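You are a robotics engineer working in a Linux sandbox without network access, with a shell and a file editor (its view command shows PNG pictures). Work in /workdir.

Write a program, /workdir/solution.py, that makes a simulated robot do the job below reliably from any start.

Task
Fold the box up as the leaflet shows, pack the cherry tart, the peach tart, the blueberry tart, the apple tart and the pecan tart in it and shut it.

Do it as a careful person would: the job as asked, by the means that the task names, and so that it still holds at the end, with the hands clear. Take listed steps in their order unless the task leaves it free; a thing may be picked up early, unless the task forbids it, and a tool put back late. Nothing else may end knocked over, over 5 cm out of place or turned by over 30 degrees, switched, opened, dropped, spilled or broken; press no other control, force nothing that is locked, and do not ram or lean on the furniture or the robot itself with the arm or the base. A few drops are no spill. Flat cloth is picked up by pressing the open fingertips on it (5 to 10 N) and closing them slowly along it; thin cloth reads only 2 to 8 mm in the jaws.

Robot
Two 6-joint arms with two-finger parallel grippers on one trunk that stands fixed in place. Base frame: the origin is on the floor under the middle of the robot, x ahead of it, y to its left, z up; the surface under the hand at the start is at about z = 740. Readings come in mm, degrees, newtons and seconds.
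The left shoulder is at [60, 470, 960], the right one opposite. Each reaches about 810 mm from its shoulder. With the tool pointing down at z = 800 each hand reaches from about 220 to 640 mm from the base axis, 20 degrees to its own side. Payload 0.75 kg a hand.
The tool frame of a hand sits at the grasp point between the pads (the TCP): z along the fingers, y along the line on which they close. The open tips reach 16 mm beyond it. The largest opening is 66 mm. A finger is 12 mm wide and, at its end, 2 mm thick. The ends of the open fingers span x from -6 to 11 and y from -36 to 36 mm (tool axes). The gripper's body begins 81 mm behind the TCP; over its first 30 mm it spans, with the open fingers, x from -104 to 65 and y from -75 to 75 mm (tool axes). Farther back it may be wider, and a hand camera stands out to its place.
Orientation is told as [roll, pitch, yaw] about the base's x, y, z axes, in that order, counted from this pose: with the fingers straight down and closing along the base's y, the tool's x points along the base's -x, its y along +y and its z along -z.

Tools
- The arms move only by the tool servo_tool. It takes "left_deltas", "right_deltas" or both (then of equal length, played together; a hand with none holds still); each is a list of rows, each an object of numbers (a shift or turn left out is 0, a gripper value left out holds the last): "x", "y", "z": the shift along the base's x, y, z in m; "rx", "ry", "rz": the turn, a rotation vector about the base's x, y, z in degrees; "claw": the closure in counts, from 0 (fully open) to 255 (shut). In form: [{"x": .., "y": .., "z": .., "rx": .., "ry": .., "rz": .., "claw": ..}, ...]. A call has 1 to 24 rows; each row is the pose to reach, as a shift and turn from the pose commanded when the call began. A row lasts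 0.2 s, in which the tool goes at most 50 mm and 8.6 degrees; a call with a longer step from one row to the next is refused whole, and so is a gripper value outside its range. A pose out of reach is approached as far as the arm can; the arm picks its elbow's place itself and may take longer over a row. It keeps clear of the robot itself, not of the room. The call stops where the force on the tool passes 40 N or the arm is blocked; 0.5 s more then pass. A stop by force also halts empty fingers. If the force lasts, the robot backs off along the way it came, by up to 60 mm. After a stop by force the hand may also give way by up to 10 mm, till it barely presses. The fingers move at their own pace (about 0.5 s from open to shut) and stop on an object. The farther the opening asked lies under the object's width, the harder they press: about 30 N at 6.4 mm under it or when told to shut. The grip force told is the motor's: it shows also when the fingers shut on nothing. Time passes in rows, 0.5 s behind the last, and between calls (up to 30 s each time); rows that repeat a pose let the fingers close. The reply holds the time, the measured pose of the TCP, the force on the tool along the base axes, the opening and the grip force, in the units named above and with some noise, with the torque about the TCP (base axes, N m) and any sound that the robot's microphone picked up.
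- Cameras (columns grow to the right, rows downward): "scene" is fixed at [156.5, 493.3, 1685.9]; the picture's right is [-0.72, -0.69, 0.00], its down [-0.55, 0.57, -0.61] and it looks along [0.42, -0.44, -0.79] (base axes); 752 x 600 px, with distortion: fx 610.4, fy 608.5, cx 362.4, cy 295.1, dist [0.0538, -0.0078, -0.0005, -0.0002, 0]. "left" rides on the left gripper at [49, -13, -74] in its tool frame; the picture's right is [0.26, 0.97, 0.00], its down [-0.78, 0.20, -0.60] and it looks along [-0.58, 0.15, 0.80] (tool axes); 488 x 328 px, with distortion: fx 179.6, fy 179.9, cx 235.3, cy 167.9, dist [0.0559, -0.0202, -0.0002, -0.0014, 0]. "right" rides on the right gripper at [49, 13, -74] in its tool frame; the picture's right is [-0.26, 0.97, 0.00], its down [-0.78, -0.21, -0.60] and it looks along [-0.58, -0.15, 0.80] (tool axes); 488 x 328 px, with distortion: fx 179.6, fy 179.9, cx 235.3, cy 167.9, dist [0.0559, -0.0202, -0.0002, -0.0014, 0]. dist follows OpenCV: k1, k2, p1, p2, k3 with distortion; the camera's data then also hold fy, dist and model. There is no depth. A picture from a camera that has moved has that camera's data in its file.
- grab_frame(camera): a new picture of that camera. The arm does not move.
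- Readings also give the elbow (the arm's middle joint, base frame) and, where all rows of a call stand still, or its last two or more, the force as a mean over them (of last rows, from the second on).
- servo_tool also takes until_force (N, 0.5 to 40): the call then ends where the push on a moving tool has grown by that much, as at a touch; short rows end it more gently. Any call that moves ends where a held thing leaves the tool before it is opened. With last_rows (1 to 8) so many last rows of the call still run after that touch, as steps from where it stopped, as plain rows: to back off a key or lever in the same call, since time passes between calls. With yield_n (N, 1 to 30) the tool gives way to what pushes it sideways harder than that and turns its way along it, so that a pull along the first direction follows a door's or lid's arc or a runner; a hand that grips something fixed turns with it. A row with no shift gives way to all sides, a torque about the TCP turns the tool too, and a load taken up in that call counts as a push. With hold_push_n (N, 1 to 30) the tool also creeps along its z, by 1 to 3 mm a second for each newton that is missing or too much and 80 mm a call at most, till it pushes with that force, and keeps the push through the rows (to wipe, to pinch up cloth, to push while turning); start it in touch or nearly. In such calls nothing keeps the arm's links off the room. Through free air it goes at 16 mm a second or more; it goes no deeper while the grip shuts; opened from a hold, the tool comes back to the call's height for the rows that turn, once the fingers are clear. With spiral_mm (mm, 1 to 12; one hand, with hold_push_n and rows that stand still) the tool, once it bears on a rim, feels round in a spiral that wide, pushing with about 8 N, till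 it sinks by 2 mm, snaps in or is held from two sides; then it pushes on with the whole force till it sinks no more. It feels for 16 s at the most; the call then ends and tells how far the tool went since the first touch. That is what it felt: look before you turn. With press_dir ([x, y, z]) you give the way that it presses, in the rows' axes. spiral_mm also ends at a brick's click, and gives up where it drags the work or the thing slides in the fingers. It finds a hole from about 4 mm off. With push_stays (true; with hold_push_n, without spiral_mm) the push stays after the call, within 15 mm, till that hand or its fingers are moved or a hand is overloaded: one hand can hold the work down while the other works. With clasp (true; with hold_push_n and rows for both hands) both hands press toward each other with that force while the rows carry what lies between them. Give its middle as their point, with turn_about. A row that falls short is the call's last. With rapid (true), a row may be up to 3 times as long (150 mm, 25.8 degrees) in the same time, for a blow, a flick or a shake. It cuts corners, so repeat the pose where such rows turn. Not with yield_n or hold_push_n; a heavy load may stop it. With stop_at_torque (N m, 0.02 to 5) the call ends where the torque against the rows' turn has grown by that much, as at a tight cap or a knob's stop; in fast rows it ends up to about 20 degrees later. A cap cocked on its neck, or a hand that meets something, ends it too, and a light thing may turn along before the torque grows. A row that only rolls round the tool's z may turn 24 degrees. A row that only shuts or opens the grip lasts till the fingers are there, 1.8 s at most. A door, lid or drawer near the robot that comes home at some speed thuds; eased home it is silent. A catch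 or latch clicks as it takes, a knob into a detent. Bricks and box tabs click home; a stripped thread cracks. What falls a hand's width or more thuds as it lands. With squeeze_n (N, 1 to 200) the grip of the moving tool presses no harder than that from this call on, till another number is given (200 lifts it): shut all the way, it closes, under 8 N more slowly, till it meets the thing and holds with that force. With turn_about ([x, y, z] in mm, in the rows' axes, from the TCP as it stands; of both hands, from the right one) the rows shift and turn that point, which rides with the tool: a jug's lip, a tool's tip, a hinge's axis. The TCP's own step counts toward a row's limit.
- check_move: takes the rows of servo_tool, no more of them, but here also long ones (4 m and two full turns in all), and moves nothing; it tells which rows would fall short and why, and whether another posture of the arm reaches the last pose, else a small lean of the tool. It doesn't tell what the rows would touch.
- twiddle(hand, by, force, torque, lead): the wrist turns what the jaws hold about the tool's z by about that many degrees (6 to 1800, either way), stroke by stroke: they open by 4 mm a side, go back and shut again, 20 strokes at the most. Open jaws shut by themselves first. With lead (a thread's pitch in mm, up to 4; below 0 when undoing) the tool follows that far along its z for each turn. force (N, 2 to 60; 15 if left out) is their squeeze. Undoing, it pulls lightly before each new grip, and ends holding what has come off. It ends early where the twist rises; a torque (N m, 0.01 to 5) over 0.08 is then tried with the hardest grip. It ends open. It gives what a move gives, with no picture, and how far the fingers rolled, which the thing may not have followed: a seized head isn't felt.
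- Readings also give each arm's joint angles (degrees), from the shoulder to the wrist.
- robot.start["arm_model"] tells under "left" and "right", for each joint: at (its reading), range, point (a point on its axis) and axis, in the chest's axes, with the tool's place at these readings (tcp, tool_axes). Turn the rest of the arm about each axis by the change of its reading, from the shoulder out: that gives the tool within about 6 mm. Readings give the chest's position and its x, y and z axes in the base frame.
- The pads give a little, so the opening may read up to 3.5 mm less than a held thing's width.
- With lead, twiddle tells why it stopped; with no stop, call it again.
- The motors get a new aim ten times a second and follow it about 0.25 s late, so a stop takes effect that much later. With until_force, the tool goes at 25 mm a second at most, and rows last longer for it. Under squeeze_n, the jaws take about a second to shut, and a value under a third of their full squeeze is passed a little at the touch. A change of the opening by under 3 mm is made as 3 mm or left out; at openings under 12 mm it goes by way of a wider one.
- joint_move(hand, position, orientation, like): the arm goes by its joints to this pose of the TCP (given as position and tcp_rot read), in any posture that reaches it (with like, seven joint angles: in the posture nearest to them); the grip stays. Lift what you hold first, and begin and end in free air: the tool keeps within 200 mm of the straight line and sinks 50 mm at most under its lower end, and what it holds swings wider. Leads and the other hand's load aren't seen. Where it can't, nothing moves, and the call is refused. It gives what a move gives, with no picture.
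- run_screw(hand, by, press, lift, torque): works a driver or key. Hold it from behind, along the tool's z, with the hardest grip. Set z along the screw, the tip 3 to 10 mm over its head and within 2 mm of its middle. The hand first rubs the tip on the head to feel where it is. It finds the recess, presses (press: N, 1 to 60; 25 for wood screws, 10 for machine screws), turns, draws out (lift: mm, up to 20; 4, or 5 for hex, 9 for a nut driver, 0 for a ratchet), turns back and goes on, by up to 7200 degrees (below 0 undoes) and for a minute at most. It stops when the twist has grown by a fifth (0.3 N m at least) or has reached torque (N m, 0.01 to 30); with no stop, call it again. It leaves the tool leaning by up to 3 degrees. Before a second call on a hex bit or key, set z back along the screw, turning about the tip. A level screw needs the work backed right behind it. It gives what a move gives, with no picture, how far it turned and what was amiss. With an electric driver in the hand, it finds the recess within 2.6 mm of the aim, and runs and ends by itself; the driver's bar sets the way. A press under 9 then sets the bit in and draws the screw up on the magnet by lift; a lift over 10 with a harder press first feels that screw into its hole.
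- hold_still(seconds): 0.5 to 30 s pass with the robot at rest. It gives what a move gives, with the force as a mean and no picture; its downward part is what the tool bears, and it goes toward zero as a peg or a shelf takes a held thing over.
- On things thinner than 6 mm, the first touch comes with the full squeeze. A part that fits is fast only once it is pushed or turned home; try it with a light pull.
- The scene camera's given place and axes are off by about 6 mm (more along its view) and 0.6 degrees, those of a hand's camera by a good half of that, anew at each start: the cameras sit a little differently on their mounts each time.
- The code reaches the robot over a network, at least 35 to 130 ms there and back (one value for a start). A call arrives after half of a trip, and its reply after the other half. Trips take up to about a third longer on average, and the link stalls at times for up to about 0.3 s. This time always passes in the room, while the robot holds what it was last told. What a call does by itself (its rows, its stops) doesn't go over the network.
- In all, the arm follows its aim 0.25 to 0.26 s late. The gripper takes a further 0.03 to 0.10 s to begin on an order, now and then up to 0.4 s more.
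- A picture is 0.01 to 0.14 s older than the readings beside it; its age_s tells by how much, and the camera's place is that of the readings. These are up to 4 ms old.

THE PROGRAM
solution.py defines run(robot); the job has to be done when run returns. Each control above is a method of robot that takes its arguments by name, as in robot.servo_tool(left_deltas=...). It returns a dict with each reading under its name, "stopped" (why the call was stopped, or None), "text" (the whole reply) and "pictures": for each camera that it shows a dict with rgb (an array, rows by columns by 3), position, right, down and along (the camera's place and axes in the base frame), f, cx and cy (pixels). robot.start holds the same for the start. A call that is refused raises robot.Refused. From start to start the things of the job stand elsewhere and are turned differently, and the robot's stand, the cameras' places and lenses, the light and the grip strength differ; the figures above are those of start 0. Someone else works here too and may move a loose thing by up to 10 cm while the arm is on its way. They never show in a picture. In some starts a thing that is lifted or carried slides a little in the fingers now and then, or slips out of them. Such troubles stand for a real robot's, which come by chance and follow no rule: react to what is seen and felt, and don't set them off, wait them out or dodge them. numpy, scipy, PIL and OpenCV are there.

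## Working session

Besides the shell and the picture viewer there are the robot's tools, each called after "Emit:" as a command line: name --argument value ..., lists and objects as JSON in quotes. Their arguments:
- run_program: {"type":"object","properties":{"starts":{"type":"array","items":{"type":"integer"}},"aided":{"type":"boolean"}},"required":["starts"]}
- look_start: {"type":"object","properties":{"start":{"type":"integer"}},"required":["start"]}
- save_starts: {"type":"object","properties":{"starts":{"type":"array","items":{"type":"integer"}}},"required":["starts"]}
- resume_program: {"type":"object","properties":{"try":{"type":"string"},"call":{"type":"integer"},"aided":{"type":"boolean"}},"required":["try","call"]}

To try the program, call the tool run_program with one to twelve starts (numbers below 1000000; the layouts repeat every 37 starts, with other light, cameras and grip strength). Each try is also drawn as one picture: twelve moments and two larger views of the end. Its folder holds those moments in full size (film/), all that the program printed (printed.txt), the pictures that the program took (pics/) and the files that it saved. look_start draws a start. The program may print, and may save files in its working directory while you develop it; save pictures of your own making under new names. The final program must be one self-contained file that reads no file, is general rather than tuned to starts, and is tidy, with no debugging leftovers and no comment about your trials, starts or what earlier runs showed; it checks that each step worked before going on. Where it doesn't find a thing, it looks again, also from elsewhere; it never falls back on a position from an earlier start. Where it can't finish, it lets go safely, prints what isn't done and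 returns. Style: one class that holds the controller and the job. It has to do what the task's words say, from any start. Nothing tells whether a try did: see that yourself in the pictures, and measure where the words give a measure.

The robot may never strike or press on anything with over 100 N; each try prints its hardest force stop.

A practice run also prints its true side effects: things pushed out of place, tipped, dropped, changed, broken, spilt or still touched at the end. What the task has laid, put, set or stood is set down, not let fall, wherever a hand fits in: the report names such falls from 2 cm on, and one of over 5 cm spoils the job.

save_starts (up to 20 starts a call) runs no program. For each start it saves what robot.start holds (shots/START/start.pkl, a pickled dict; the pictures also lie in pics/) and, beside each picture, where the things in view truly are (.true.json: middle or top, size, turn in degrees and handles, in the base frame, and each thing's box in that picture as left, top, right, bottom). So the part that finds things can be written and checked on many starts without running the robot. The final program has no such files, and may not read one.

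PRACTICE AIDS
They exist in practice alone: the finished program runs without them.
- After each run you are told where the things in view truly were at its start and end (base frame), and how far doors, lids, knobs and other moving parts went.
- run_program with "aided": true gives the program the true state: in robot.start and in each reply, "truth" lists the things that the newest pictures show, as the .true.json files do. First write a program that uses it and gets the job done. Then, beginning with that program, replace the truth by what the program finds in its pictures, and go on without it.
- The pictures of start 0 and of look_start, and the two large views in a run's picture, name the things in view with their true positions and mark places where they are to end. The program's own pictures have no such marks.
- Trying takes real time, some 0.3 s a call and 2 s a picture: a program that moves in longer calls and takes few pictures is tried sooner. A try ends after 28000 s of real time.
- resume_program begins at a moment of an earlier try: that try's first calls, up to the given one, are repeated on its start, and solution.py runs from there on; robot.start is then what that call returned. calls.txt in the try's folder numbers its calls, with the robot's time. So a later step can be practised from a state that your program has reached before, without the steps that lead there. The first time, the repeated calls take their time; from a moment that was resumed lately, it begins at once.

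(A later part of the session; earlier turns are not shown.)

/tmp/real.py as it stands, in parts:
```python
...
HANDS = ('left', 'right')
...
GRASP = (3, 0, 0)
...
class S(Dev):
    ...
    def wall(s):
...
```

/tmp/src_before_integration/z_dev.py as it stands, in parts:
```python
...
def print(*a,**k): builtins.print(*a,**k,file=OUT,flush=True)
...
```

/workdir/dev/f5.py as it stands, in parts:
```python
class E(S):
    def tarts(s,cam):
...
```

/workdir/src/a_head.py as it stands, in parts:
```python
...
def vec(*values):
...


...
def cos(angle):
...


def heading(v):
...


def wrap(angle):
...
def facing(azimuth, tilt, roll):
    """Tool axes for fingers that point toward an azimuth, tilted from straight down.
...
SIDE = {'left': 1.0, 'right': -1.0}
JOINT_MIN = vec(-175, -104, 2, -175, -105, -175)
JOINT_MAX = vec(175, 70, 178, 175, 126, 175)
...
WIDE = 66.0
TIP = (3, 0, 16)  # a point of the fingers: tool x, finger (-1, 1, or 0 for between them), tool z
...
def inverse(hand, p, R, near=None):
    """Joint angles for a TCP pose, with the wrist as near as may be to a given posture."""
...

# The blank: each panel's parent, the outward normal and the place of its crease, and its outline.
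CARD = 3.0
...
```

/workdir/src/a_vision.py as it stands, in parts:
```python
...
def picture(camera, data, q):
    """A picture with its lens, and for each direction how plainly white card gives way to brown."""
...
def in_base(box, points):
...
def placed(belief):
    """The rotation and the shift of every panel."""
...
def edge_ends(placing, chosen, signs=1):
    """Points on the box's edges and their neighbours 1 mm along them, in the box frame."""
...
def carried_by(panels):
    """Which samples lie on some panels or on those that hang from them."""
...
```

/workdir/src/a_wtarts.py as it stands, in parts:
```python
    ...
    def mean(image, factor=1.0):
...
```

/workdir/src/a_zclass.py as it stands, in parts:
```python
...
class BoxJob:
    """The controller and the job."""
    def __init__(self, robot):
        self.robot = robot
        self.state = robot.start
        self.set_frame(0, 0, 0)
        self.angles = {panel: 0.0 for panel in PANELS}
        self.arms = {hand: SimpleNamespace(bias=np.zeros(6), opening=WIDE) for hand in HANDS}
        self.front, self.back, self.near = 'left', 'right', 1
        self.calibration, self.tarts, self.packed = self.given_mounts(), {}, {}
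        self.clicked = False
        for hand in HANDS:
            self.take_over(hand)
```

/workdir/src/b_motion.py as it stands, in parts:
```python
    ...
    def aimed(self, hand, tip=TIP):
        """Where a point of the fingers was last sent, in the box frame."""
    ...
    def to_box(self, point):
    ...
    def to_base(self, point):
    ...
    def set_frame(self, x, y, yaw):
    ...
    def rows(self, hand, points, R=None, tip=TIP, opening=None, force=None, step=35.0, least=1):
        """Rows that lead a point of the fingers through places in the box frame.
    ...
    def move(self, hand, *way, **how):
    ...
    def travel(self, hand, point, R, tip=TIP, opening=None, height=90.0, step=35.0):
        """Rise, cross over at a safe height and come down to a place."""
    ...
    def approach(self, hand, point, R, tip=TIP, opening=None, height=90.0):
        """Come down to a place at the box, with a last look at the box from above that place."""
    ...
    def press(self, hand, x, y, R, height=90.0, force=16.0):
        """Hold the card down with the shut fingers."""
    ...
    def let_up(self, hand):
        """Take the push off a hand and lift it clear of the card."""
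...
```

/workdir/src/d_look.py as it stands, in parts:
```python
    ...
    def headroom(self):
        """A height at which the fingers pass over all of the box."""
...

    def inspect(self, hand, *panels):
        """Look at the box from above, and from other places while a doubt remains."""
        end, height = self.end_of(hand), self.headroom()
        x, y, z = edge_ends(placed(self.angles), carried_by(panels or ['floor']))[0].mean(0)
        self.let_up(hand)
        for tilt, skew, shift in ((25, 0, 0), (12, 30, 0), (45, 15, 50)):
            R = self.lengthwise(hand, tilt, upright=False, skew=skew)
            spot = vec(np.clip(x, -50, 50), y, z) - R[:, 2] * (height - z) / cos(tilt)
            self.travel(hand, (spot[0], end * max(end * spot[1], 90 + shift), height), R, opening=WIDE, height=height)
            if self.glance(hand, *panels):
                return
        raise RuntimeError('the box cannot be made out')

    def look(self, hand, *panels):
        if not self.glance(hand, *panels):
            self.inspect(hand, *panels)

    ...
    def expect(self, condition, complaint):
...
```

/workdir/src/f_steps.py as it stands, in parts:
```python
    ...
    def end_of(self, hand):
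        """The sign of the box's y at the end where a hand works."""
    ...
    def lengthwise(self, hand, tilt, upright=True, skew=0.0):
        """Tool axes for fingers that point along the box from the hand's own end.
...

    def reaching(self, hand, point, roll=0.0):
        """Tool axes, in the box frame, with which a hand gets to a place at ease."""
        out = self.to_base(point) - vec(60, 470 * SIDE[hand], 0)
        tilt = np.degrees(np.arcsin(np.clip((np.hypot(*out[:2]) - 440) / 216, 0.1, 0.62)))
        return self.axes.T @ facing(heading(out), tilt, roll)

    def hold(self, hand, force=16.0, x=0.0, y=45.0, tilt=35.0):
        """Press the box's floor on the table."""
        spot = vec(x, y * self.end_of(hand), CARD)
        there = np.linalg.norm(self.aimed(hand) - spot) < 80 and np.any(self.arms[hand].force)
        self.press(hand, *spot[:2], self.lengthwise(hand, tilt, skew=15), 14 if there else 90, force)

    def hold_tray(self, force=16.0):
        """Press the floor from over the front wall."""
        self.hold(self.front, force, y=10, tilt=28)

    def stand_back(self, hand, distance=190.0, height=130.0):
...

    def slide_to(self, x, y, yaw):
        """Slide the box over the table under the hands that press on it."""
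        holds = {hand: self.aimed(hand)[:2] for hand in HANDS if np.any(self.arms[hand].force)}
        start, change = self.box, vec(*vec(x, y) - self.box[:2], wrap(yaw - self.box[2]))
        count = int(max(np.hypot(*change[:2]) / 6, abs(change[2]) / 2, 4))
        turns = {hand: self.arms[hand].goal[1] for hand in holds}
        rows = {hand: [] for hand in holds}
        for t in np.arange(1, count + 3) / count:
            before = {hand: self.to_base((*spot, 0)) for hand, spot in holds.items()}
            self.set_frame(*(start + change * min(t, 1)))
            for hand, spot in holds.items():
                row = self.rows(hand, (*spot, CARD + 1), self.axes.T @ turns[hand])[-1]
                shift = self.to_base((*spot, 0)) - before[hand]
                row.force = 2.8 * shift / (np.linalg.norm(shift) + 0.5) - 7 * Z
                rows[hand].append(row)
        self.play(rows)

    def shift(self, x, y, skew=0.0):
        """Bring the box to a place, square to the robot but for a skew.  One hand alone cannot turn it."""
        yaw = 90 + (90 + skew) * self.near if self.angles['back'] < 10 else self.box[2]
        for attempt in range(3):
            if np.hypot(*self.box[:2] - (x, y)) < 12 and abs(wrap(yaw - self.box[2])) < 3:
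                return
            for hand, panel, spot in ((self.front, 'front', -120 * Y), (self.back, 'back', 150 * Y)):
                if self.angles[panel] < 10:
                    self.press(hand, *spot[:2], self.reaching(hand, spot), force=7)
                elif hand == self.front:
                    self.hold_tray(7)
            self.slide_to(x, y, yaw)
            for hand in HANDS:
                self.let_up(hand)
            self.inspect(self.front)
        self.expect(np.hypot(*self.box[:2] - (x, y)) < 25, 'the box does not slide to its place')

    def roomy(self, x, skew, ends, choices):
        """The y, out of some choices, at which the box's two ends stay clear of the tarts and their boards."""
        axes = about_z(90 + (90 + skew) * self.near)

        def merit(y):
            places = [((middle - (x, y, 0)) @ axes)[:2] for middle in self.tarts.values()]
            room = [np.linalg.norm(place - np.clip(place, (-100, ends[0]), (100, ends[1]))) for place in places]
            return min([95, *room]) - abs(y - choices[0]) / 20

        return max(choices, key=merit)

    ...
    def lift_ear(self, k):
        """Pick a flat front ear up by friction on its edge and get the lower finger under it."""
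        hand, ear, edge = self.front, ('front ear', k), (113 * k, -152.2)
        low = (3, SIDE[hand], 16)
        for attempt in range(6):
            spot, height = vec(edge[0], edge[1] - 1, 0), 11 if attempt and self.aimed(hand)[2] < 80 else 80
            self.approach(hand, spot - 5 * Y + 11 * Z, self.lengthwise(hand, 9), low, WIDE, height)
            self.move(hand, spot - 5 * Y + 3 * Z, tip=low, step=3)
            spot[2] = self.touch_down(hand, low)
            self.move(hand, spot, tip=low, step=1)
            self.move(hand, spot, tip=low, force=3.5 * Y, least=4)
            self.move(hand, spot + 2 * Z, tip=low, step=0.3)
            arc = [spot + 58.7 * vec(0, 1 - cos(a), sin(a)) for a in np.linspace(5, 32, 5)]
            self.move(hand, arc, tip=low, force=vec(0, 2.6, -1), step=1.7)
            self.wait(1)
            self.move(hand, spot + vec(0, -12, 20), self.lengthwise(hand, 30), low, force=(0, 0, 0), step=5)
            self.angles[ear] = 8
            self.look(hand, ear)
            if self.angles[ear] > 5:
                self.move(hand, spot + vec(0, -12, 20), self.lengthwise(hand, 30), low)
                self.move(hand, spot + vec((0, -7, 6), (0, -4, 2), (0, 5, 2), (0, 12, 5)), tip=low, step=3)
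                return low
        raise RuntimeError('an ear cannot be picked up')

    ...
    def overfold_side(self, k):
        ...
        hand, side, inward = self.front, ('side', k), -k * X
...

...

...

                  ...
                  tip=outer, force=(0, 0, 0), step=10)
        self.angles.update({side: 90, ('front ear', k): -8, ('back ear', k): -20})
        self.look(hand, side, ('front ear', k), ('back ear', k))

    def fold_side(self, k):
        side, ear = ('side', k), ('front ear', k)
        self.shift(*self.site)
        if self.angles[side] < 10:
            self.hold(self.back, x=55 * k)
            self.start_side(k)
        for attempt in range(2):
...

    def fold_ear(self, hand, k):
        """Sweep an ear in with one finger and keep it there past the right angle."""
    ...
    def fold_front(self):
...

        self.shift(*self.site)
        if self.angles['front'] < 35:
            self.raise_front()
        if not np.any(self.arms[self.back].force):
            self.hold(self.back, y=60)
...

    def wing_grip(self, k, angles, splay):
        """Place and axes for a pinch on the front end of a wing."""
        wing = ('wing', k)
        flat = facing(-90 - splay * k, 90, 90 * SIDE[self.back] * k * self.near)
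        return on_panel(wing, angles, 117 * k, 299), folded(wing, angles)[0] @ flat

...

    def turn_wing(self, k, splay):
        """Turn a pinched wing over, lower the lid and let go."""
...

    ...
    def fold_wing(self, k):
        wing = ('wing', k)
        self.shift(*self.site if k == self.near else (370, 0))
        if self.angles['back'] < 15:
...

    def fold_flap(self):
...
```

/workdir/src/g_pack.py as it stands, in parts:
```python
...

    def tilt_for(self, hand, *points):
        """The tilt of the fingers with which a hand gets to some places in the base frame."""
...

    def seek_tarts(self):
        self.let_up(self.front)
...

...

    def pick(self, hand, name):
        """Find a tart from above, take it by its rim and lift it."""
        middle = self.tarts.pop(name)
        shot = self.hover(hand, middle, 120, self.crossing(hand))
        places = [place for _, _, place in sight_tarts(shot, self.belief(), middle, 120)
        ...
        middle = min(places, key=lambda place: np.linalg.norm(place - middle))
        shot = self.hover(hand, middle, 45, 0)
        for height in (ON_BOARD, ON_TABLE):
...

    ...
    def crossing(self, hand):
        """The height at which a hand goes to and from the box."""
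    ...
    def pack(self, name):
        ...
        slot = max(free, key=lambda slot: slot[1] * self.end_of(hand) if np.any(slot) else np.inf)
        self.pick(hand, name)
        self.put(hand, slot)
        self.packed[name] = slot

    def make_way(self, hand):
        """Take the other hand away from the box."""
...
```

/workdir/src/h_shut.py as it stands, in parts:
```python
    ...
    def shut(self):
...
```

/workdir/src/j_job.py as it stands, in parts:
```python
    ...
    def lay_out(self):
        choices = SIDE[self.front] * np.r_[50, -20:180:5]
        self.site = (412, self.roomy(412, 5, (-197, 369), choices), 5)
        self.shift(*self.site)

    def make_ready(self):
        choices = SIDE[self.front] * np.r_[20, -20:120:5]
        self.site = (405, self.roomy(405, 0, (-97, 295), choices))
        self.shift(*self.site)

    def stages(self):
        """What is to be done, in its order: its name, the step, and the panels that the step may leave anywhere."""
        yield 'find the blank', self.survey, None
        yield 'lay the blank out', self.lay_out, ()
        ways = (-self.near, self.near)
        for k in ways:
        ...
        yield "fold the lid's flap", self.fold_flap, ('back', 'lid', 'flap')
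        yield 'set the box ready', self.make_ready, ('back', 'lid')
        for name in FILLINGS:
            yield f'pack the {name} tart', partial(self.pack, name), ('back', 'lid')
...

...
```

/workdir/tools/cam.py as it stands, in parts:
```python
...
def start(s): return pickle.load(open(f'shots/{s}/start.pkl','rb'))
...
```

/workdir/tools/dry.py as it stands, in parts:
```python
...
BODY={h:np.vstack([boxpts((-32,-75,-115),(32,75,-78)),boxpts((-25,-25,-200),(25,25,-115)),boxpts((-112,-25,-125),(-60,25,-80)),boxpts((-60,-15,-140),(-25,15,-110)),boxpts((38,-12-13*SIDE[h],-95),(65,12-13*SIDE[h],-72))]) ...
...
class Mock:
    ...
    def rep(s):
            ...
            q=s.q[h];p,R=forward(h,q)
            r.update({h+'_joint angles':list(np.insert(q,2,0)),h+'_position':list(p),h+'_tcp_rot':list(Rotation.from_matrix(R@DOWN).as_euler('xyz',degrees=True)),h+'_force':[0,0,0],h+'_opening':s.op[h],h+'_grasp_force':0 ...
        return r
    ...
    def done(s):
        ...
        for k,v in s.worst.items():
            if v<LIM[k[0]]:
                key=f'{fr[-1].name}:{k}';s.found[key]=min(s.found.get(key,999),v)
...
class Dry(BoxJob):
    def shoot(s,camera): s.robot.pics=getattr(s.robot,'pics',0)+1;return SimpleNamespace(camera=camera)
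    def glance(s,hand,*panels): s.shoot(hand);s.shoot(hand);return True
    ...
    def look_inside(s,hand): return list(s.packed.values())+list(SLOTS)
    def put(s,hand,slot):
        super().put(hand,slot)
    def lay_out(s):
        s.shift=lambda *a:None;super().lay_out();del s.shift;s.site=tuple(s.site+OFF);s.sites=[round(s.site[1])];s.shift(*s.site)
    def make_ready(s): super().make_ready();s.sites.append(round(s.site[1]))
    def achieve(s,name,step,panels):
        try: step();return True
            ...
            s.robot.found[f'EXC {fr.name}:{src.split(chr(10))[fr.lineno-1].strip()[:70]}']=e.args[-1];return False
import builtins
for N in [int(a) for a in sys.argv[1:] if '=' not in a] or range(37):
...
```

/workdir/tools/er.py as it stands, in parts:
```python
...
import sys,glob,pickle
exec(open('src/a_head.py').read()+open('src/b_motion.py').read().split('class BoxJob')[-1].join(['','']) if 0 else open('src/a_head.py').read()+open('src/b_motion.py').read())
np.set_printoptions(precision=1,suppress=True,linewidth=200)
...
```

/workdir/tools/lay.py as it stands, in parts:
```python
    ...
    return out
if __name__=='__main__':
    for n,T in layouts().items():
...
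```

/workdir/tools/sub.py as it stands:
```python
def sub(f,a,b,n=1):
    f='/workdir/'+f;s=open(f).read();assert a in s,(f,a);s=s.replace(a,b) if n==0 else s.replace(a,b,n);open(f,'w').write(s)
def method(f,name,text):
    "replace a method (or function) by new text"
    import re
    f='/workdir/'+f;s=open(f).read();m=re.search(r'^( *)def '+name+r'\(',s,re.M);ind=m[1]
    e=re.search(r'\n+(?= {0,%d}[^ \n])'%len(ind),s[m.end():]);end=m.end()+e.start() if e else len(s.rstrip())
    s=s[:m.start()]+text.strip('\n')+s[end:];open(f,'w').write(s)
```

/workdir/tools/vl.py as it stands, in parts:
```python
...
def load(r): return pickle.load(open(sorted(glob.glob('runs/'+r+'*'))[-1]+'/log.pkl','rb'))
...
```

```bash
cd /workdir; sed -i "s/            if v<LIM\[k\[0\]\]:/            if v<LIM[k[0]] and not(k[0]=='z' and fr[-1].name=='let_up'):/" tools/dry.py; (python3 tools/dry.py $(seq 0 2 36) > /tmp/d0 & python3 tools/dry.py $(seq 1 2 36) > /tmp/d1; wait); sort -n /tmp/d0 /tmp/d1 | cut -c1-260
```

```text
0 [90, 25] raise_back:wr=5
1 [170] EXC approach:self.travel(hand, above, R, tip, opening, height)=[51. 72. 14. 17. 64. 51.]
2 [80, 20] slide_to:wl=2 let_up:wl=2 inspect:wl=3 raise_back:wr=6 pick:wr=3
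3 [125, 50] fold_side:mr=0 raise_back:wr=4 hover:wr=1 pick:wr=0
4 [10, -20] start_side:leafr=1 hover:wl=4 pick:wl=1
5 [125, 55] fold_side:mr=0 raise_back:wr=4 hover:wr=1 pick:wr=1 put:wr=1
6 [100, 30] slide_to:wr=2 let_up:wr=2 fold_side:wr=3 raise_back:wr=4 pick:wr=4
7 [-15, 20] let_up:wl=7 hover:wr=4 pick:wr=0
8 [170] let_up:wr=5 EXC approach:self.travel(hand, above, R, tip, opening, height)=[51. 70. 18. 17. 60. 51.]
9 [-70, -20] raise_back:wl=7 pick:wl=1
10 [35] slide_to:wl=1 let_up:wl=4 EXC inspect:self.travel(hand, (spot[0], end * max(end * spot[1], 90 + shift), heig=[  42.   21.  123.  240.   -2. -243.] let_go:wl=2
11 [145] shift:wr=6 EXC approach:self.move(hand, [above, point], R, tip)=[49. 70. 29. 22. 52. 50.]
12 [50, 20] pick:wr=4
13 [20, 20] slide_to:wl=3 slip_beneath:tartl=6 pick:wr=5
14 [100, 20] raise_back:wr=4
15 [165] let_up:wr=4 EXC approach:self.travel(hand, above, R, tip, opening, height)=[50. 72. 14. 18. 62. 54.]
16 [50, 20] 
17 [50, 20] shift:wr=4 slide_to:wr=1 let_up:wr=4 fold_side:wr=3 pick:wr=2
18 [90, 25] shift:wl=6 slide_to:wl=0 inspect:wl=1 raise_back:wr=5 hover:wr=3 pick:wr=0 put:wr=7
19 [65, 20] let_up:wr=4 raise_back:wr=7 pick:wr=3
20 [105, 35] raise_back:wr=4
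21 [35, 20] slide_to:wr=7 let_up:wr=4 slip_beneath:tartl=9 pick:wr=0 hover:wr=7
22 [25, 20] slip_beneath:tartl=11 pick:wr=0 hover:wr=4
23 [155] EXC approach:self.travel(hand, above, R, tip, opening, height)=[50. 72. 14. 18. 63. 53.]
24 [50, 20] raise_back:wr=7 pick:wr=4
25 [50, 20] 
26 [40, 20] hover:wr=6 pick:wr=0
27 [85, 20] raise_back:wr=6 hover:wr=5 pick:wr=1
28 [50, 20] pick:wr=4
29 [95, 20] raise_back:wr=5 pick:wr=0
30 [-125, -45] fold_side:ml=0 raise_back:wl=4 hover:wl=1 pick:wl=0 put:wl=1
31 [80, 25] raise_back:wr=6 pick:wr=2
32 [135] EXC press:self.move(hand, (x, y, CARD + 1), step=4)=[48. 70. 34. 25. 46. 45.]
33 [75, 20] raise_back:wr=6 pick:wr=0
34 [15, 20] shift:wl=2 slide_to:wl=0 inspect:wl=6 hover:wr=5 pick:wr=0
35 [10, 20] shift:wl=3 slide_to:wl=0 inspect:wl=4 slip_beneath:tartl=8 pick:wr=1
36 [70, 20] shift:wr=2 slide_to:wr=1 let_up:wr=6 fold_side:wr=3 raise_back:wr=7 hover:wr=6 pick:wr=0
```

```bash
cd /workdir; python3 - <<'EOF'
exec(open('tools/sub.py').read())
F='src/f_steps.py'
s=open('src/a_head.py').read()
s=s.replace('''# The blank: each''','''def ease(hand, points, R):
    """By how many degrees fingertips at some places leave the joints within range and the wrist bent."""
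    q = np.array([inverse(hand, point - R @ TIP, R) for point in points])
    return min((q - JOINT_MIN).min(), (JOINT_MAX - q).min(), q[:, 4].min() / 2 - 4)


def easy_axes(hand, points, tilts):
    """Axes for level jaws, with the first of some tilts that gets a hand to some places at ease."""
    outward = heading(np.mean(points, axis=0) - vec(60, 470 * SIDE[hand], 0))
    choices = [facing(outward - SIDE[hand] * inward, tilt, 0) for tilt in tilts for inward in (0, 30, 60, 90)]
    return max(choices, key=lambda R: min(ease(hand, points, R), 4))


# The blank: each''');open('src/a_head.py','w').write(s)
s=open(F).read();a,b=s.index('    def reaching'),s.index('    def hold(');open(F,'w').write(s[:a]+s[b:])
method(F,'hold','''
    def hold(self, hand, force=16.0, x=0.0, y=45.0, tilt=35.0):
        """Press the box's floor on the table."""
        spot = vec(x, y * self.end_of(hand), CARD)
        there = np.linalg.norm(self.aimed(hand) - spot) < 80 and np.any(self.arms[hand].force)
        R = max((self.lengthwise(hand, tilt + more, skew=15 + 2 * more) for more in (0, 4, 8)),
                key=lambda R: min(ease(hand, [self.to_base(spot)], self.axes @ R), 5))
        self.press(hand, *spot[:2], R, 14 if there else 90, force)
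''')
sub(F,"""                    self.press(hand, *spot[:2], self.reaching(hand, spot), force=7)
""","""                    way = [in_base(box, spot + height * Z) for box in (self.box, (x, y, yaw)) for height in (0, 90)]
                    self.press(hand, *spot[:2], self.axes.T @ easy_axes(hand, way, range(10, 43, 4)), force=7)
""")
sub(F,"return min([95, *room])","return min([70, *room])")
sub(F,"""        self.shift(*self.site)
        if self.angles[side] < 10:
            self.hold(self.back, x=55 * k)
""","""        self.shift(self.site[0] - 27 * (k != self.near), *self.site[1:])
        if self.angles[side] < 10:
            self.hold(self.back, x=55 * k, y=60)
""")
sub('src/j_job.py',"""        self.site = (412, self.roomy(412, 5, (-197, 369), choices), 5)
        self.shift(*self.site)
""","""        self.site = (412, self.roomy(400, 5, (-235, 369), choices), 5)
""")
sub('src/j_job.py',"-20:180:5","-20:150:5")
sub('src/j_job.py',"(-97, 295)","(-130, 315)")
G='src/g_pack.py'
s=open(G).read();a,b=s.index('    def tilt_for'),s.index('    def seek_tarts');open(G,'w').write(s[:a]+s[b:])
method(G,'hover','''
    def hover(self, hand, middle, above, tilt, height=0.0):
        """Bring the open fingers over a tart and take a picture."""
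        R = self.axes.T @ easy_axes(hand, (middle, middle + 120 * Z), range(tilt, 42, 3))
        point = self.to_box(middle) + above * Z
        self.travel(hand, point, R, HELD, WIDE, max(height, point[2]))
        return self.shoot(hand)
''')
sub(G,"def pick(self, hand, name):","def pick(self, hand, name, tilt):")
sub(G,"self.hover(hand, middle, 120, self.crossing(hand))","self.hover(hand, middle, 120, tilt, self.crossing(hand))")
sub(G,"self.hover(hand, middle, 45, 0)","self.hover(hand, middle, 45, tilt)")
sub(G,"        self.pick(hand, name)\n","""        tilt = max(range(12, 40, 3), key=lambda tilt: min(4, ease(
            hand, [self.to_base((*slot, 10))], self.axes @ self.lengthwise(hand, tilt, upright=False))))
        self.pick(hand, name, tilt)
""")
method('src/d_look.py','inspect','''
    def inspect(self, hand, *panels):
        """Look at the box from above, and from other places while a doubt remains."""
        end, height = self.end_of(hand), self.headroom()
        x, y, z = edge_ends(placed(self.angles), carried_by(panels or ['floor']))[0].mean(0)
        self.let_up(hand)
        for tilt, skew, least in ((25, 0, 90), (12, 30, 90), (45, 15, 140), (35, 45, 180)):
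            R = self.lengthwise(hand, tilt, upright=False, skew=skew)
            spot = vec(np.clip(x, -50, 50), y, z) - R[:, 2] * (height - z) / cos(tilt)
            spot[1] = end * max(end * spot[1], least)
            if ease(hand, [self.to_base(spot)], self.axes @ R) > 2:
                self.travel(hand, spot, R, opening=WIDE, height=height)
                if self.glance(hand, *panels):
                    return
        raise RuntimeError('the box cannot be made out')
''')
sub('tools/dry.py',"s.shift=lambda *a:None;super().lay_out();del s.shift;s.site=tuple(s.site+OFF);s.sites=[round(s.site[1])];s.shift(*s.site)","super().lay_out();s.site=tuple(s.site+OFF);s.sites=[round(s.site[1])]")
EOF
cat > tools/all.sh <<'EOF'
#!/bin/bash
cd /workdir; (python3 tools/dry.py "$@" $(seq 0 2 36) > /tmp/d0 & python3 tools/dry.py "$@" $(seq 1 2 36) > /tmp/d1; wait); sort -n /tmp/d0 /tmp/d1 | grep -v '\] $' | cut -c1-220
EOF
chmod +x tools/all.sh; tools/all.sh
```

```text
0 [65, 20] raise_back:wr=7
1 [145] EXC approach:self.move(hand, [above, point], R, tip)=[ 37.  72.  26.  41.  63. -70.]
2 [60, 20] raise_back:wr=7
3 [100, 45] raise_back:wr=4
5 [100, 50] raise_back:wr=4
6 [75, 25] raise_back:wr=6
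8 [145] EXC approach:self.move(hand, [above, point], R, tip)=[ 37.  72.  26.  41.  63. -70.]
11 [120, 70] raise_back:wr=4
15 [145] EXC approach:self.move(hand, [above, point], R, tip)=[ 37.  72.  26.  41.  63. -70.]
18 [65, 20] raise_back:wr=7
20 [80, 30] raise_back:wr=6
23 [125, 55] raise_back:wr=4
27 [65, 20] raise_back:wr=7
29 [70, 20] raise_back:wr=7
30 [-100, -40] raise_back:wl=4
31 [65, 20] raise_back:wr=7
32 [115, 75] raise_back:wr=4
```

```bash
cd /workdir; python3 - <<'EOF'
exec(open('tools/sub.py').read())
sub('src/f_steps.py',"self.site[0] - 27 * (k != self.near)","self.site[0] + 22 * k * self.near")
sub('src/j_job.py',"self.site = (412, self.roomy(400,","self.site = (400, self.roomy(400,")
EOF
for d in 0,0,0 12,0,0 -12,0,0 0,0,4 0,0,-4; do echo "d=$d"; (python3 tools/dry.py d=$d 8 7 4 > /tmp/d0 & python3 tools/dry.py d=$d 23 30 27 > /tmp/d1; wait); cat /tmp/d0 /tmp/d1| sed 's/raise_back:w.=[0-9]//' | grep -v '\] $' | cut -c1-200; done
```

```text
d=0,0,0
8 [145] EXC approach:self.move(hand, [above, point], R, tip)=[ 38.  70.  35.  44.  57. -75.]
23 [125]  EXC raise_back:self.follow(hand, [self.wing_grip(k, {'back': 32 + 58 * t, 'lid': 18 -=[  56.    3.  128.  192.   -3. -133.] let_go:wr=7
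d=12,0,0
8 [145] EXC approach:self.move(hand, [above, point], R, tip)=[ 37.  72.  26.  41.  63. -70.]
23 [125, 55] start_side:leafl=8 
d=-12,0,0
8 [145]  EXC raise_back:self.follow(hand, [self.wing_grip(k, {'back': 32 + 58 * t, 'lid': 18 -=[  58.    5.  129.  205.    0. -144.] let_go:wr=5
23 [125]  EXC turn_wing:self.follow(hand, [self.wing_grip(k, dict(zip(('back', 'lid', wing), a=[ 60.  20.  87. 176. -62. -51.]
d=0,0,4
8 [145] fold_side:zr=2 EXC approach:self.travel(hand, above, R, tip, opening, height)=[ 38.  72.  18.  38.  72. -56.]
7 [-20] EXC start_side:self.move(hand, grips[1:], axes[1:], GRASP, step=5)=[  42.   35.  116.  175.   23. -146.]
4 [20] EXC start_side:self.move(hand, grips[1:], axes[1:], GRASP, step=5)=[  42.   35.  116.  175.   23. -146.]
23 [125] EXC approach:self.move(hand, [above, point], R, tip)=[ 36.  71.  29.  42.  65. -75.]
30 [-100] EXC take:self.travel(hand, point - 75 * R[:, 2], R, GRASP, WIDE, height=point[2=[   3.   67.   17.   56.  119. -180.]
27 [65] fold_ear:wl=5 EXC take:self.travel(hand, point - 75 * R[:, 2], R, GRASP, WIDE, height=point[2=[   3.   67.   17.   56.  119. -180.]
d=0,0,-4
8 [145]  EXC turn_wing:self.follow(hand, [self.wing_grip(k, dict(zip(('back', 'lid', wing), a=[ 62.  25.  80. 175. -65. -45.]
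23 [125] start_side:leafl=8 EXC raise_back:self.follow(hand, [self.wing_grip(k, {'back': 32, 'lid': 18}, 25)], op=[  58.    3.  135.  202.    7. -136.]
30 [-100] EXC raise_back:self.follow(hand, [self.wing_grip(k, {'back': 32, 'lid': 18}, 25)], op=[  55.    0.  139.  181.    7. -118.]
27 [65]  EXC turn_wing:self.follow(hand, [self.wing_grip(k, dict(zip(('back', 'lid', wing), a=[ 57.  12.  99. 176. -58. -50.]
```

```bash
cd /workdir; cat > tools/scan.py <<'EOF'
"joint margin / wrist bend / leaflet edge needed / beam gap of single steps over box poses"
import sys;ARGS=sys.argv[1:];sys.argv=['x'];t=open('/workdir/tools/dry.py').read();exec(t[:t.index('import builtins')])
START=pickle.load(open('/workdir/shots/16/start.pkl','rb'))
class Fast(Dry):
    def __init__(s):
        super().__init__(SimpleNamespace(start=dict(START)));s.m=s.w=s.b=999;s.l=0;s.tarts={}
    def shift(s,*a): pass
    def pose(s,h): return s.arms[h].goal if hasattr(s.arms[h],'goal') else super().pose(h)
    def wait(s,t): pass
    def anchor(s,h): pass
    def touch_down(s,h,t): return 0.5
    def stay(s,h): pass
    def play(s,rows,**k):
        for h,own in rows.items():
            a=s.arms[h]
            for i,r in enumerate(own):
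                q=inverse(h,r.p,r.R,a.q);a.q,a.goal,a.opening,a.force=q,(r.p,r.R),r.opening,r.force;s.state[h+'_opening']=r.opening
                d=np.minimum(q-JOINT_MIN,JOINT_MAX-q)*(1,2,1,.5,1,.5)
                if d.min()<s.m: s.m=d.min();s.j=h[0]+str(d.argmin()+1)
                s.w=min(s.w,abs(q[4]))
                if i%2==0 or i==len(own)-1:
                    w=BODY[h]@r.R.T+r.p;s.l=max(s.l,(w[:,0]-(w[:,2]-740)*.577).max());s.b=min(s.b,np.maximum(w[:,0]-165,w[:,2]-875).min())
        return True
TRAY={(n,k):88. for n in('side','front ear','back ear') for k in(-1,1)};WALL={**TRAY,'front':89,'top':89,'inner':90};LID={**WALL,'back':33,('wing',1):88,('wing',-1):88,'flap':54}
STEPS={'farside':({},lambda s:s.fold_side(-1)),'nearside':({},lambda s:s.fold_side(1)),
 'FEfar':(TRAY,lambda s:s.fold_ear('left',-1)),'FEnear':(TRAY,lambda s:s.fold_ear('left',1)),'BEfar':(TRAY,lambda s:s.fold_ear('right',-1)),'BEnear':(TRAY,lambda s:s.fold_ear('right',1)),
 'front':(TRAY,lambda s:s.fold_front()),'nearwing':(WALL,lambda s:s.fold_wing(1)),'farwing':({**LID,('wing',-1):0,'flap':0},lambda s:s.fold_wing(-1)),'flap':({**LID,'flap':0},lambda s:s.fold_flap()),'shut':(LID,lambda s:s.shut())}
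def scan(name,x,y,skew):
    s=Fast();s.set_frame(x,y,180+skew);s.site=(x,y,skew);s.angles.update(STEPS[name][0])
    for h in HANDS: s.stand_back(h,190 if h=='left' else 300,220)
    s.m=s.w=s.b=999;s.l=0;STEPS[name][1](s);return s
def table(name,xs,ys,skews):
    print(name)
    for y in ys:
        print('%4d'%y,*['|'+' '.join('%s%3d w%2d L%3d b%2d;'%(s.j,s.m,min(s.w,99),s.l,min(s.b,99)) for s in [scan(name,x,y,k) for x in xs]) for k in skews])
if __name__=='__main__' and ARGS: table(ARGS[0],*[list(map(float,a.split(','))) for a in ARGS[1:]])
EOF
for n in farside nearside FEfar BEfar BEnear front nearwing; do python3 tools/scan.py $n 380,410 -15,50,140 -3,3,9; done
```

```text
farside
 -15 |l2 19 w15 L598 b99; l2  2 w17 L628 b99; |l4 10 w17 L579 b99; l4 15 w17 L609 b99; |l4  0 w15 L558 b99; l4  4 w14 L588 b99;
  50 |l4 23 w15 L598 b99; l2 23 w18 L628 b99; |l4 15 w20 L579 b99; l4 19 w23 L609 b99; |l4  7 w21 L558 b99; l4 10 w20 L588 b99;
 140 |r2 24 w23 L598 b99; r2 16 w27 L628 b99; |r2 18 w27 L579 b99; r2 16 w28 L609 b99; |r2 10 w29 L558 b99; r2 15 w23 L588 b99;
nearside
 -15 |r4 11 w 6 L433 b23; r4  1 w 4 L463 b53; |r4  6 w 8 L439 b11; l4 24 w10 L469 b41; |l4 -4 w 4 L454 b-3; l4  6 w 5 L484 b26;
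  50 |r6 -1 w 3 L433 b23; l4 31 w12 L463 b53; |l4 15 w11 L439 b11; l4 22 w14 L469 b41; |l4  3 w 7 L454 b-3; l4 10 w10 L484 b26;
 140 |l6 21 w15 L433 b23; r2 24 w18 L463 b53; |l4 20 w13 L439 b11; r2 21 w15 L469 b41; |l4 11 w 9 L454 b-3; l4 16 w11 L484 b26;
FEfar
 -15 |l6 34 w15 L518 b99; l2 34 w17 L548 b99; |l6 35 w17 L498 b99; l6 37 w20 L528 b99; |l6 35 w12 L476 b99; l6 39 w15 L506 b99;
  50 |l6 25 w15 L518 b99; l6 28 w18 L548 b99; |l6 24 w19 L498 b99; l6 28 w21 L528 b99; |l6 21 w14 L476 b99; l6 27 w16 L506 b99;
 140 |l6 17 w23 L518 b99; l6 20 w27 L548 b99; |l6 15 w23 L498 b99; l6 19 w25 L528 b99; |l6 12 w19 L476 b99; r2 17 w21 L506 b99;
BEfar
 -15 |r6 13 w19 L505 b99; r6 17 w23 L535 b99; |r6 16 w14 L526 b99; r6 20 w17 L556 b99; |l6-39 w 4 L545 b84; r6 22 w12 L575 b99;
  50 |r6 20 w20 L505 b99; r6 24 w23 L535 b99; |l4  7 w 7 L526 b99; r6 26 w18 L556 b99; |l4 14 w 7 L545 b99; l4  2 w 3 L575 b99;
 140 |r2 28 w18 L505 b99; r2 18 w21 L535 b99; |r2 16 w22 L526 b99; r2  2 w23 L556 b99; |r2 -1 w18 L545 b99; r2-25 w19 L575 b99;
BEnear
 -15 |r6 23 w17 L439 b28; r6 27 w19 L469 b58; |r6 24 w14 L424 b46; r6 27 w17 L454 b76; |l6-39 w 4 L418 b63; r6 27 w12 L448 b93;
  50 |r6 35 w15 L439 b28; r6 37 w17 L469 b58; |l4  7 w 7 L399 b46; r6 36 w18 L454 b76; |l4 14 w 7 L418 b63; l4  2 w 3 L448 b93;
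 140 |r2 35 w17 L439 b28; r2 28 w20 L469 b58; |r2 32 w22 L424 b46; r2 24 w23 L454 b76; |r2 27 w18 L418 b63; r2 18 w19 L448 b93;
front
 -15 |r4  6 w 5 L441 b42; l2 11 w18 L471 b72; |l2 23 w20 L440 b50; l2 12 w23 L470 b80; |l2 24 w23 L456 b57; l2 13 w26 L486 b87;
  50 |l2 45 w14 L441 b42; l2 37 w18 L471 b72; |l4 44 w20 L440 b50; l2 38 w23 L470 b80; |l4 37 w25 L456 b57; l2 39 w29 L486 b87;
 140 |r2 36 w21 L441 b42; r2 29 w25 L471 b72; |r2 33 w25 L440 b50; r2 26 w30 L470 b80; |r2 29 w27 L456 b57; r2 21 w30 L486 b87;
nearwing
 -15 |r4-19 w 0 L434 b16; r4-19 w 0 L464 b34; |r6 10 w 8 L428 b40; r6 11 w11 L458 b50; |r6 13 w15 L469 b32; r6 14 w18 L499 b62;
  50 |r4-107 w 6 L434 b16; r4-107 w 5 L464 b34; |r4-18 w 1 L428 b40; r6  7 w 5 L458 b50; |r6 10 w10 L469 b32; r6 10 w13 L499 b62;
 140 |r4-13 w 2 L434 b16; r4-13 w 2 L464 b34; |r4-105 w 4 L428 b40; r4-15 w 0 L458 b50; |r6  5 w 5 L469 b32; r6  5 w 8 L499 b62;
```

```bash
cd /workdir; python3 - <<'EOF'
exec(open('tools/sub.py').read())
F='src/f_steps.py'
sub(F,"""        R = max((self.lengthwise(hand, tilt + more, skew=15 + 2 * more) for more in (0, 4, 8)),
                key=lambda R: min(ease(hand, [self.to_base(spot)], self.axes @ R), 5))
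""","""        way = self.to_base([spot, spot + 90 * Z])
        R = max((self.lengthwise(hand, tilt + more, skew=15 + 2 * more) for more in (0, -4, 4, -8, 8)),
                key=lambda R: min(ease(hand, way, self.axes @ R), 5))
""")
EOF
cat > /tmp/s2.py <<'EOF'
exec(open('/workdir/tools/scan.py').read())
_wg=BoxJob.wing_grip
for sp in (25,18,10,3):
    Fast.wing_grip=lambda s,k,a,splay:_wg(s,k,a,sp);print('splay',sp,end=' ');table('nearwing',[400],[-15,50,140],[-3,3,9])
for sp in (32,22,12):
    Fast.wing_grip=lambda s,k,a,splay:_wg(s,k,a,sp);print('splay',sp,end=' ');table('farwing',[360,380],[-20,10],[-3,3,9])
table('flap',[360,380],[-20,10],[-3,3,9]);table('shut',[390,415],[-20,20,75],[-3,3,9])
EOF
python3 /tmp/s2.py | sed 's/ L[0-9]* b99//g'
```

```text
splay 25 nearwing
 -15 |r4-19 w 0 L454 b30; |r6 11 w10 L448 b45; |r6 14 w17 L489 b52;
  50 |r4-107 w 6 L454 b30; |r6  7 w 4 L448 b45; |r6 10 w12 L489 b52;
 140 |r4-13 w 2 L454 b30; |r4-105 w 1 L448 b45; |r6  5 w 7 L489 b52;
splay 18 nearwing
 -15 |r6  8 w12 L454 b38; |r6 12 w20 L448 b51; |r6 15 w17 L489 b52;
  50 |r6  4 w 5 L454 b38; |r6  8 w14 L448 b51; |r6 12 w16 L489 b52;
 140 |r6  0 w 0 L454 b38; |r6  3 w 8 L448 b51; |r6  6 w17 L489 b52;
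splay 10 nearwing
 -15 |r6 10 w24 L454 b42; |r6 14 w21 L448 b59; |r6 18 w17 L489 b52;
  50 |r6  6 w17 L454 b42; |r6 10 w20 L448 b59; |r6 14 w16 L489 b52;
 140 |r6  0 w11 L454 b42; |r6  4 w19 L448 b59; |r6  8 w19 L489 b52;
splay 3 nearwing
 -15 |r6 13 w25 L454 b42; |r6 17 w21 L448 b62; |r6 21 w17 L489 b52;
  50 |r6  8 w25 L454 b42; |r6 12 w20 L448 b62; |r6 16 w16 L489 b52;
 140 |r6  1 w21 L454 b42; |r6  6 w19 L448 b62; |r6 10 w19 L489 b52;
splay 32 farwing
 -20 |r6  6 w24; r6  4 w27; |r6  2 w21; r6-44 w24; |r6-48 w19; r6-49 w21;
  10 |r6  5 w22; r6  3 w24; |r6  1 w19; r6-43 w21; |r6-46 w25; r6-47 w18;
splay 22 farwing
 -20 |r6  9 w24; r6  8 w27; |r6  6 w21; r6  5 w24; |r6  2 w19; r6-56 w21;
  10 |r6  8 w22; r6  7 w24; |r6  5 w19; r6  4 w21; |r6  1 w25; r6-54 w18;
splay 12 farwing
 -20 |r6 11 w24; r6 10 w27; |r6 10 w21; r6  8 w24; |r6  7 w19; r6  5 w21;
  10 |r6 11 w22; r6  9 w24; |r6  9 w19; r6  7 w21; |r6  6 w25; r6  4 w18;
flap
 -20 |r5 34 w24; r5 33 w27; |r5 36 w21; r5 35 w24; |r5 37 w19; r5 36 w21;
  10 |r5 31 w22; r5 30 w24; |r5 32 w19; r5 31 w21; |r5 34 w25; r5 33 w18;
shut
 -20 |r4 36 w32; r4 38 w34; |r5 35 w30; r5 35 w33; |l4 29 w24; r5 29 w27;
  20 |r4 34 w30; r4 36 w32; |l4 36 w31; l4 39 w34; |l4 30 w26; l4 33 w28;
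  75 |r4 32 w29; r4 34 w31; |r4 37 w33; r4 39 w35; |l4 33 w28; l4 35 w30;
```

```bash
cd /workdir; python3 - <<'EOF'
exec(open('tools/sub.py').read())
F='src/f_steps.py'
s=open(F).read();a,b=s.index('    def slide_to'),s.index('    def roomy')
s=s[:a]+'''    def stages_to(self, goal):
        """Places for the box in small steps from where it is to a goal."""
        change = vec(*goal[:2] - self.box[:2], wrap(goal[2] - self.box[2]))
        count = int(max(np.hypot(*change[:2]) / 6, abs(change[2]) / 2, 4))
        return [self.box + change * min(step / count, 1) for step in range(1, count + 3)]

    def slide_blank(self, goal):
        """Slide the blank over the table under two hands that press on it."""
        spots, turns = {self.front: -120 * Y, self.back: 150 * Y}, {}
        for hand in HANDS:
            self.let_up(hand)
        for hand, spot in spots.items():
            way = [in_base(box, spot + height * Z) for box in (self.box, goal) for height in (0, 90)]
            self.press(hand, *spot[:2], self.axes.T @ easy_axes(hand, way, range(10, 43, 4)), force=7)
        for hand in HANDS:
            spots[hand], turns[hand] = vec(*self.aimed(hand)[:2], CARD + 1), self.arms[hand].goal[1]
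        rows = {hand: [] for hand in HANDS}
        for box in self.stages_to(goal):
            shifts = {hand: in_base(box, spot) - self.to_base(spot) for hand, spot in spots.items()}
            self.set_frame(*box)
            for hand, shift in shifts.items():
                rows[hand].append(self.rows(hand, spots[hand], self.axes.T @ turns[hand])[-1])
                rows[hand][-1].force = 2.8 * shift / (np.linalg.norm(shift) + 0.5) - 7 * Z
        self.play(rows)
        for hand in HANDS:
            self.let_up(hand)

    def slide_tray(self, goal):
        """Slide the box over the table by its locked front wall."""
        hand, grip = self.front, vec(0, -91.5, 42)
        R = self.lengthwise(hand, 4)
        self.make_way(hand)
        self.let_up(hand)
        self.approach(hand, grip, R, GRASP, 34, height=100)
        self.move(hand, grip, tip=GRASP, opening=0, least=6, squeeze_n=20)
        rows = []
        for box in self.stages_to(goal):
            self.set_frame(*box)
            rows.append(self.rows(hand, grip + 2 * Z, R, GRASP)[-1])
        self.play({hand: rows})
        self.attempt(hand, grip, tip=GRASP, opening=34, least=3, squeeze_n=200)

    def shift(self, x, y, skew):
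        """Bring the box to a place, square to the robot but for a skew that turns its front end inward."""
        goal = vec(x, y, 90 + (90 + skew) * self.near)
        for attempt in range(3):
            if np.hypot(*self.box[:2] - goal[:2]) < 12 and abs(wrap(goal[2] - self.box[2])) < 3:
                return
            if self.angles['front'] < 10:
                self.slide_blank(goal)
            else:
                self.slide_tray(goal)
            self.inspect(self.front)
        self.expect(np.hypot(*self.box[:2] - goal[:2]) < 25, 'the box does not slide to its place')

    def make_way(self, hand):
        """Take the other hand away from the box, unless it is clear of it."""
        other = HANDS[hand == 'left']
        if abs(self.aimed(other)[1]) < 180 or self.aimed(other)[2] < 50:
            self.stand_back(other, 200 if other == self.front else 400, self.headroom() + 15)

'''+s[b:]
open(F,'w').write(s)
G='src/g_pack.py';s=open(G).read();open(G,'w').write(s[:s.index('    def make_way')].rstrip()+'\n')
sub(F,"self.shift(self.site[0] + 22 * k * self.near, *self.site[1:])","self.shift(412 if k == self.near else 385, self.lane, 4)")
sub(F,"""        self.shift(*self.site)
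        if not np.any""","""        self.shift(392, self.lane, 1)
        if not np.any""")
sub(F,"""        self.shift(*self.site)
        if self.angles['front'] < 35:
""","""        if self.angles['front'] < 35:
            self.shift(392, self.lane, 1)
""")
sub(F,"self.shift(*self.site if k == self.near else (370, 0))","self.shift(*(400, self.lane, 8) if k == self.near else (365, 0, 0))")
sub(F,", 25)",", 20)",0);sub(F,", 22)",", 20)",0)
s=open(F).read()
s=s.replace("def wing_grip(self, k, angles, splay)","def wing_grip(self, k, angles)").replace("-90 - splay * k","-90 - 21 * k").replace("def turn_wing(self, k, splay)","def turn_wing(self, k)")
s=s.replace("self.turn_wing(k, 20)","self.turn_wing(k)").replace(", splay)",")").replace("}, 20)","})").replace("self.angles, 20)","self.angles)")
open(F,'w').write(s)
sub(G,"self.shift(*self.site)","self.shift(405, self.lane, 0)");sub('src/h_shut.py',"self.shift(*self.site)","self.shift(405, self.lane, 0)")
J='src/j_job.py';s=open(J).read();a,b=s.index('    def lay_out'),s.index('    def stages')
s=s[:a]+s[b:];s=s.replace("        yield 'lay the blank out', self.lay_out, ()\n","        self.choose_lane(-235, 369, 50)\n").replace("        yield 'set the box ready', self.make_ready, ('back', 'lid')\n","        self.choose_lane(-130, 315, 20)\n");open(J,'w').write(s)
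method(F,'roomy','''
    def choose_lane(self, front_end, back_end, best):
        """Choose the y at which to keep the box, so that its ends stay clear of the tarts and their boards."""
        def merit(y):
            places = [(middle[:2] - (400, y)) * -self.near for middle in self.tarts.values()]
            room = [np.linalg.norm(place - np.clip(place, (-110, front_end), (110, back_end))) for place in places]
            return min([70, *room]) - abs(y * self.near - best) / 20

        self.lane = max(np.arange(-20, 141, 5) * self.near, key=merit)
''')
sub('src/a_zclass.py',"self.front, self.back, self.near = 'left', 'right', 1","self.front, self.back, self.near, self.lane = 'left', 'right', 1, 0")
s=open('tools/dry.py').read();a,b=s.index('    def put('),s.index('    def achieve')
s=s[:a]+'''    def choose_lane(s,*a): super().choose_lane(*a);s.sites=getattr(s,'sites',[])+[int(s.lane)]
    def shift(s,x,y,k): super().shift(*vec(x,y,k)+OFF)
'''+s[b:];open('tools/dry.py','w').write(s)
sub('tools/scan.py',"s.site=(x,y,skew);","")
EOF
grep -n "wing_grip\|, 20)\|, 25)\|, 22)" src/f_steps.py | cut -c1-170; diff <(grep -o ", 2[025])" old/src1/f_steps.py | wc -l) /dev/null; grep -n ", 2[25])" old/src1/f_steps.py | grep -v wing_grip | cut -c1-160
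```

```text
137:            self.move(hand, spot + vec(0, -12, 20), self.lengthwise(hand, 30), low, force=(0, 0, 0), step=5)
141:                self.move(hand, spot + vec(0, -12, 20), self.lengthwise(hand, 30), low)
167:        self.travel(hand, spot + vec(0, 10, 45), self.lengthwise(hand, 20), opening=0, height=70)
269:        self.attempt(hand, (0, -93, 20), self.lengthwise(hand, -3), step=3)
301:    def wing_grip(self, k, angles):
316:        self.follow(hand, [self.wing_grip(k, {'back': 32, 'lid': 18})], opening=0, step=6)
317:        self.follow(hand, [self.wing_grip(k, {'back': 32 + 58 * t, 'lid': 18 - 15 * t})
320:        self.follow(hand, [self.wing_grip(k, {'back': a, 'lid': 0}) for a in (80, 70, 60)], step=15)
327:        self.follow(hand, [self.wing_grip(k, dict(zip(('back', 'lid', wing), angles)))
330:        back = [self.wing_grip(k, {'back': 60 - 15 * t, 'lid': -6 * t, wing: 130 - 45 * t})
381:            self.take(self.back, lambda: self.wing_grip(k, self.angles))
1d0
< 8
114:        self.travel(hand, spot + vec(0, 10, 45), self.lengthwise(hand, 25), opening=0, height=70)
202:        self.attempt(hand, (0, -93, 25), self.lengthwise(hand, -3), step=3)
350:        self.move(back, self.aimed(back) + vec(0, 15, 25), step=10)
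372:        self.move(back, self.aimed(back) + vec(0, 25, 25), force=(0, 0, 0), step=8)
```

```bash
cd /workdir; sed -i '167s/hand, 20)/hand, 25)/; 269s/-93, 20)/-93, 25)/' src/f_steps.py
tools/all.sh; for d in 12,0,0 -12,0,0 0,10,3 0,-10,-3 8,8,-3 -8,-8,3; do echo "d=$d"; (python3 tools/dry.py d=$d 8 7 4 > /tmp/d0 & python3 tools/dry.py d=$d 23 30 27 > /tmp/d1; wait); cat /tmp/d0 /tmp/d1| grep -v '\] $' | cut -c1-200; done
```

```text
23 [115, 65] start_side:leafl=10
d=12,0,0
23 [115, 65] start_side:leafl=0
d=-12,0,0
d=0,10,3
8 [140, 105] fold_side:zr=2
7 [-20, 20] start_side:wl=7
4 [20, -20] start_side:wr=6
d=0,-10,-3
23 [115, 65] start_side:leafl=3
27 [60, 20] slip_beneath:tartr=11
d=8,8,-3
8 [140, 105] raise_back:wr=7
4 [20, -20] start_side:leafr=11
23 [115, 65] start_side:leafl=0
d=-8,-8,3
7 [-20, 20] start_side:wl=6
4 [20, -20] start_side:wr=7
```

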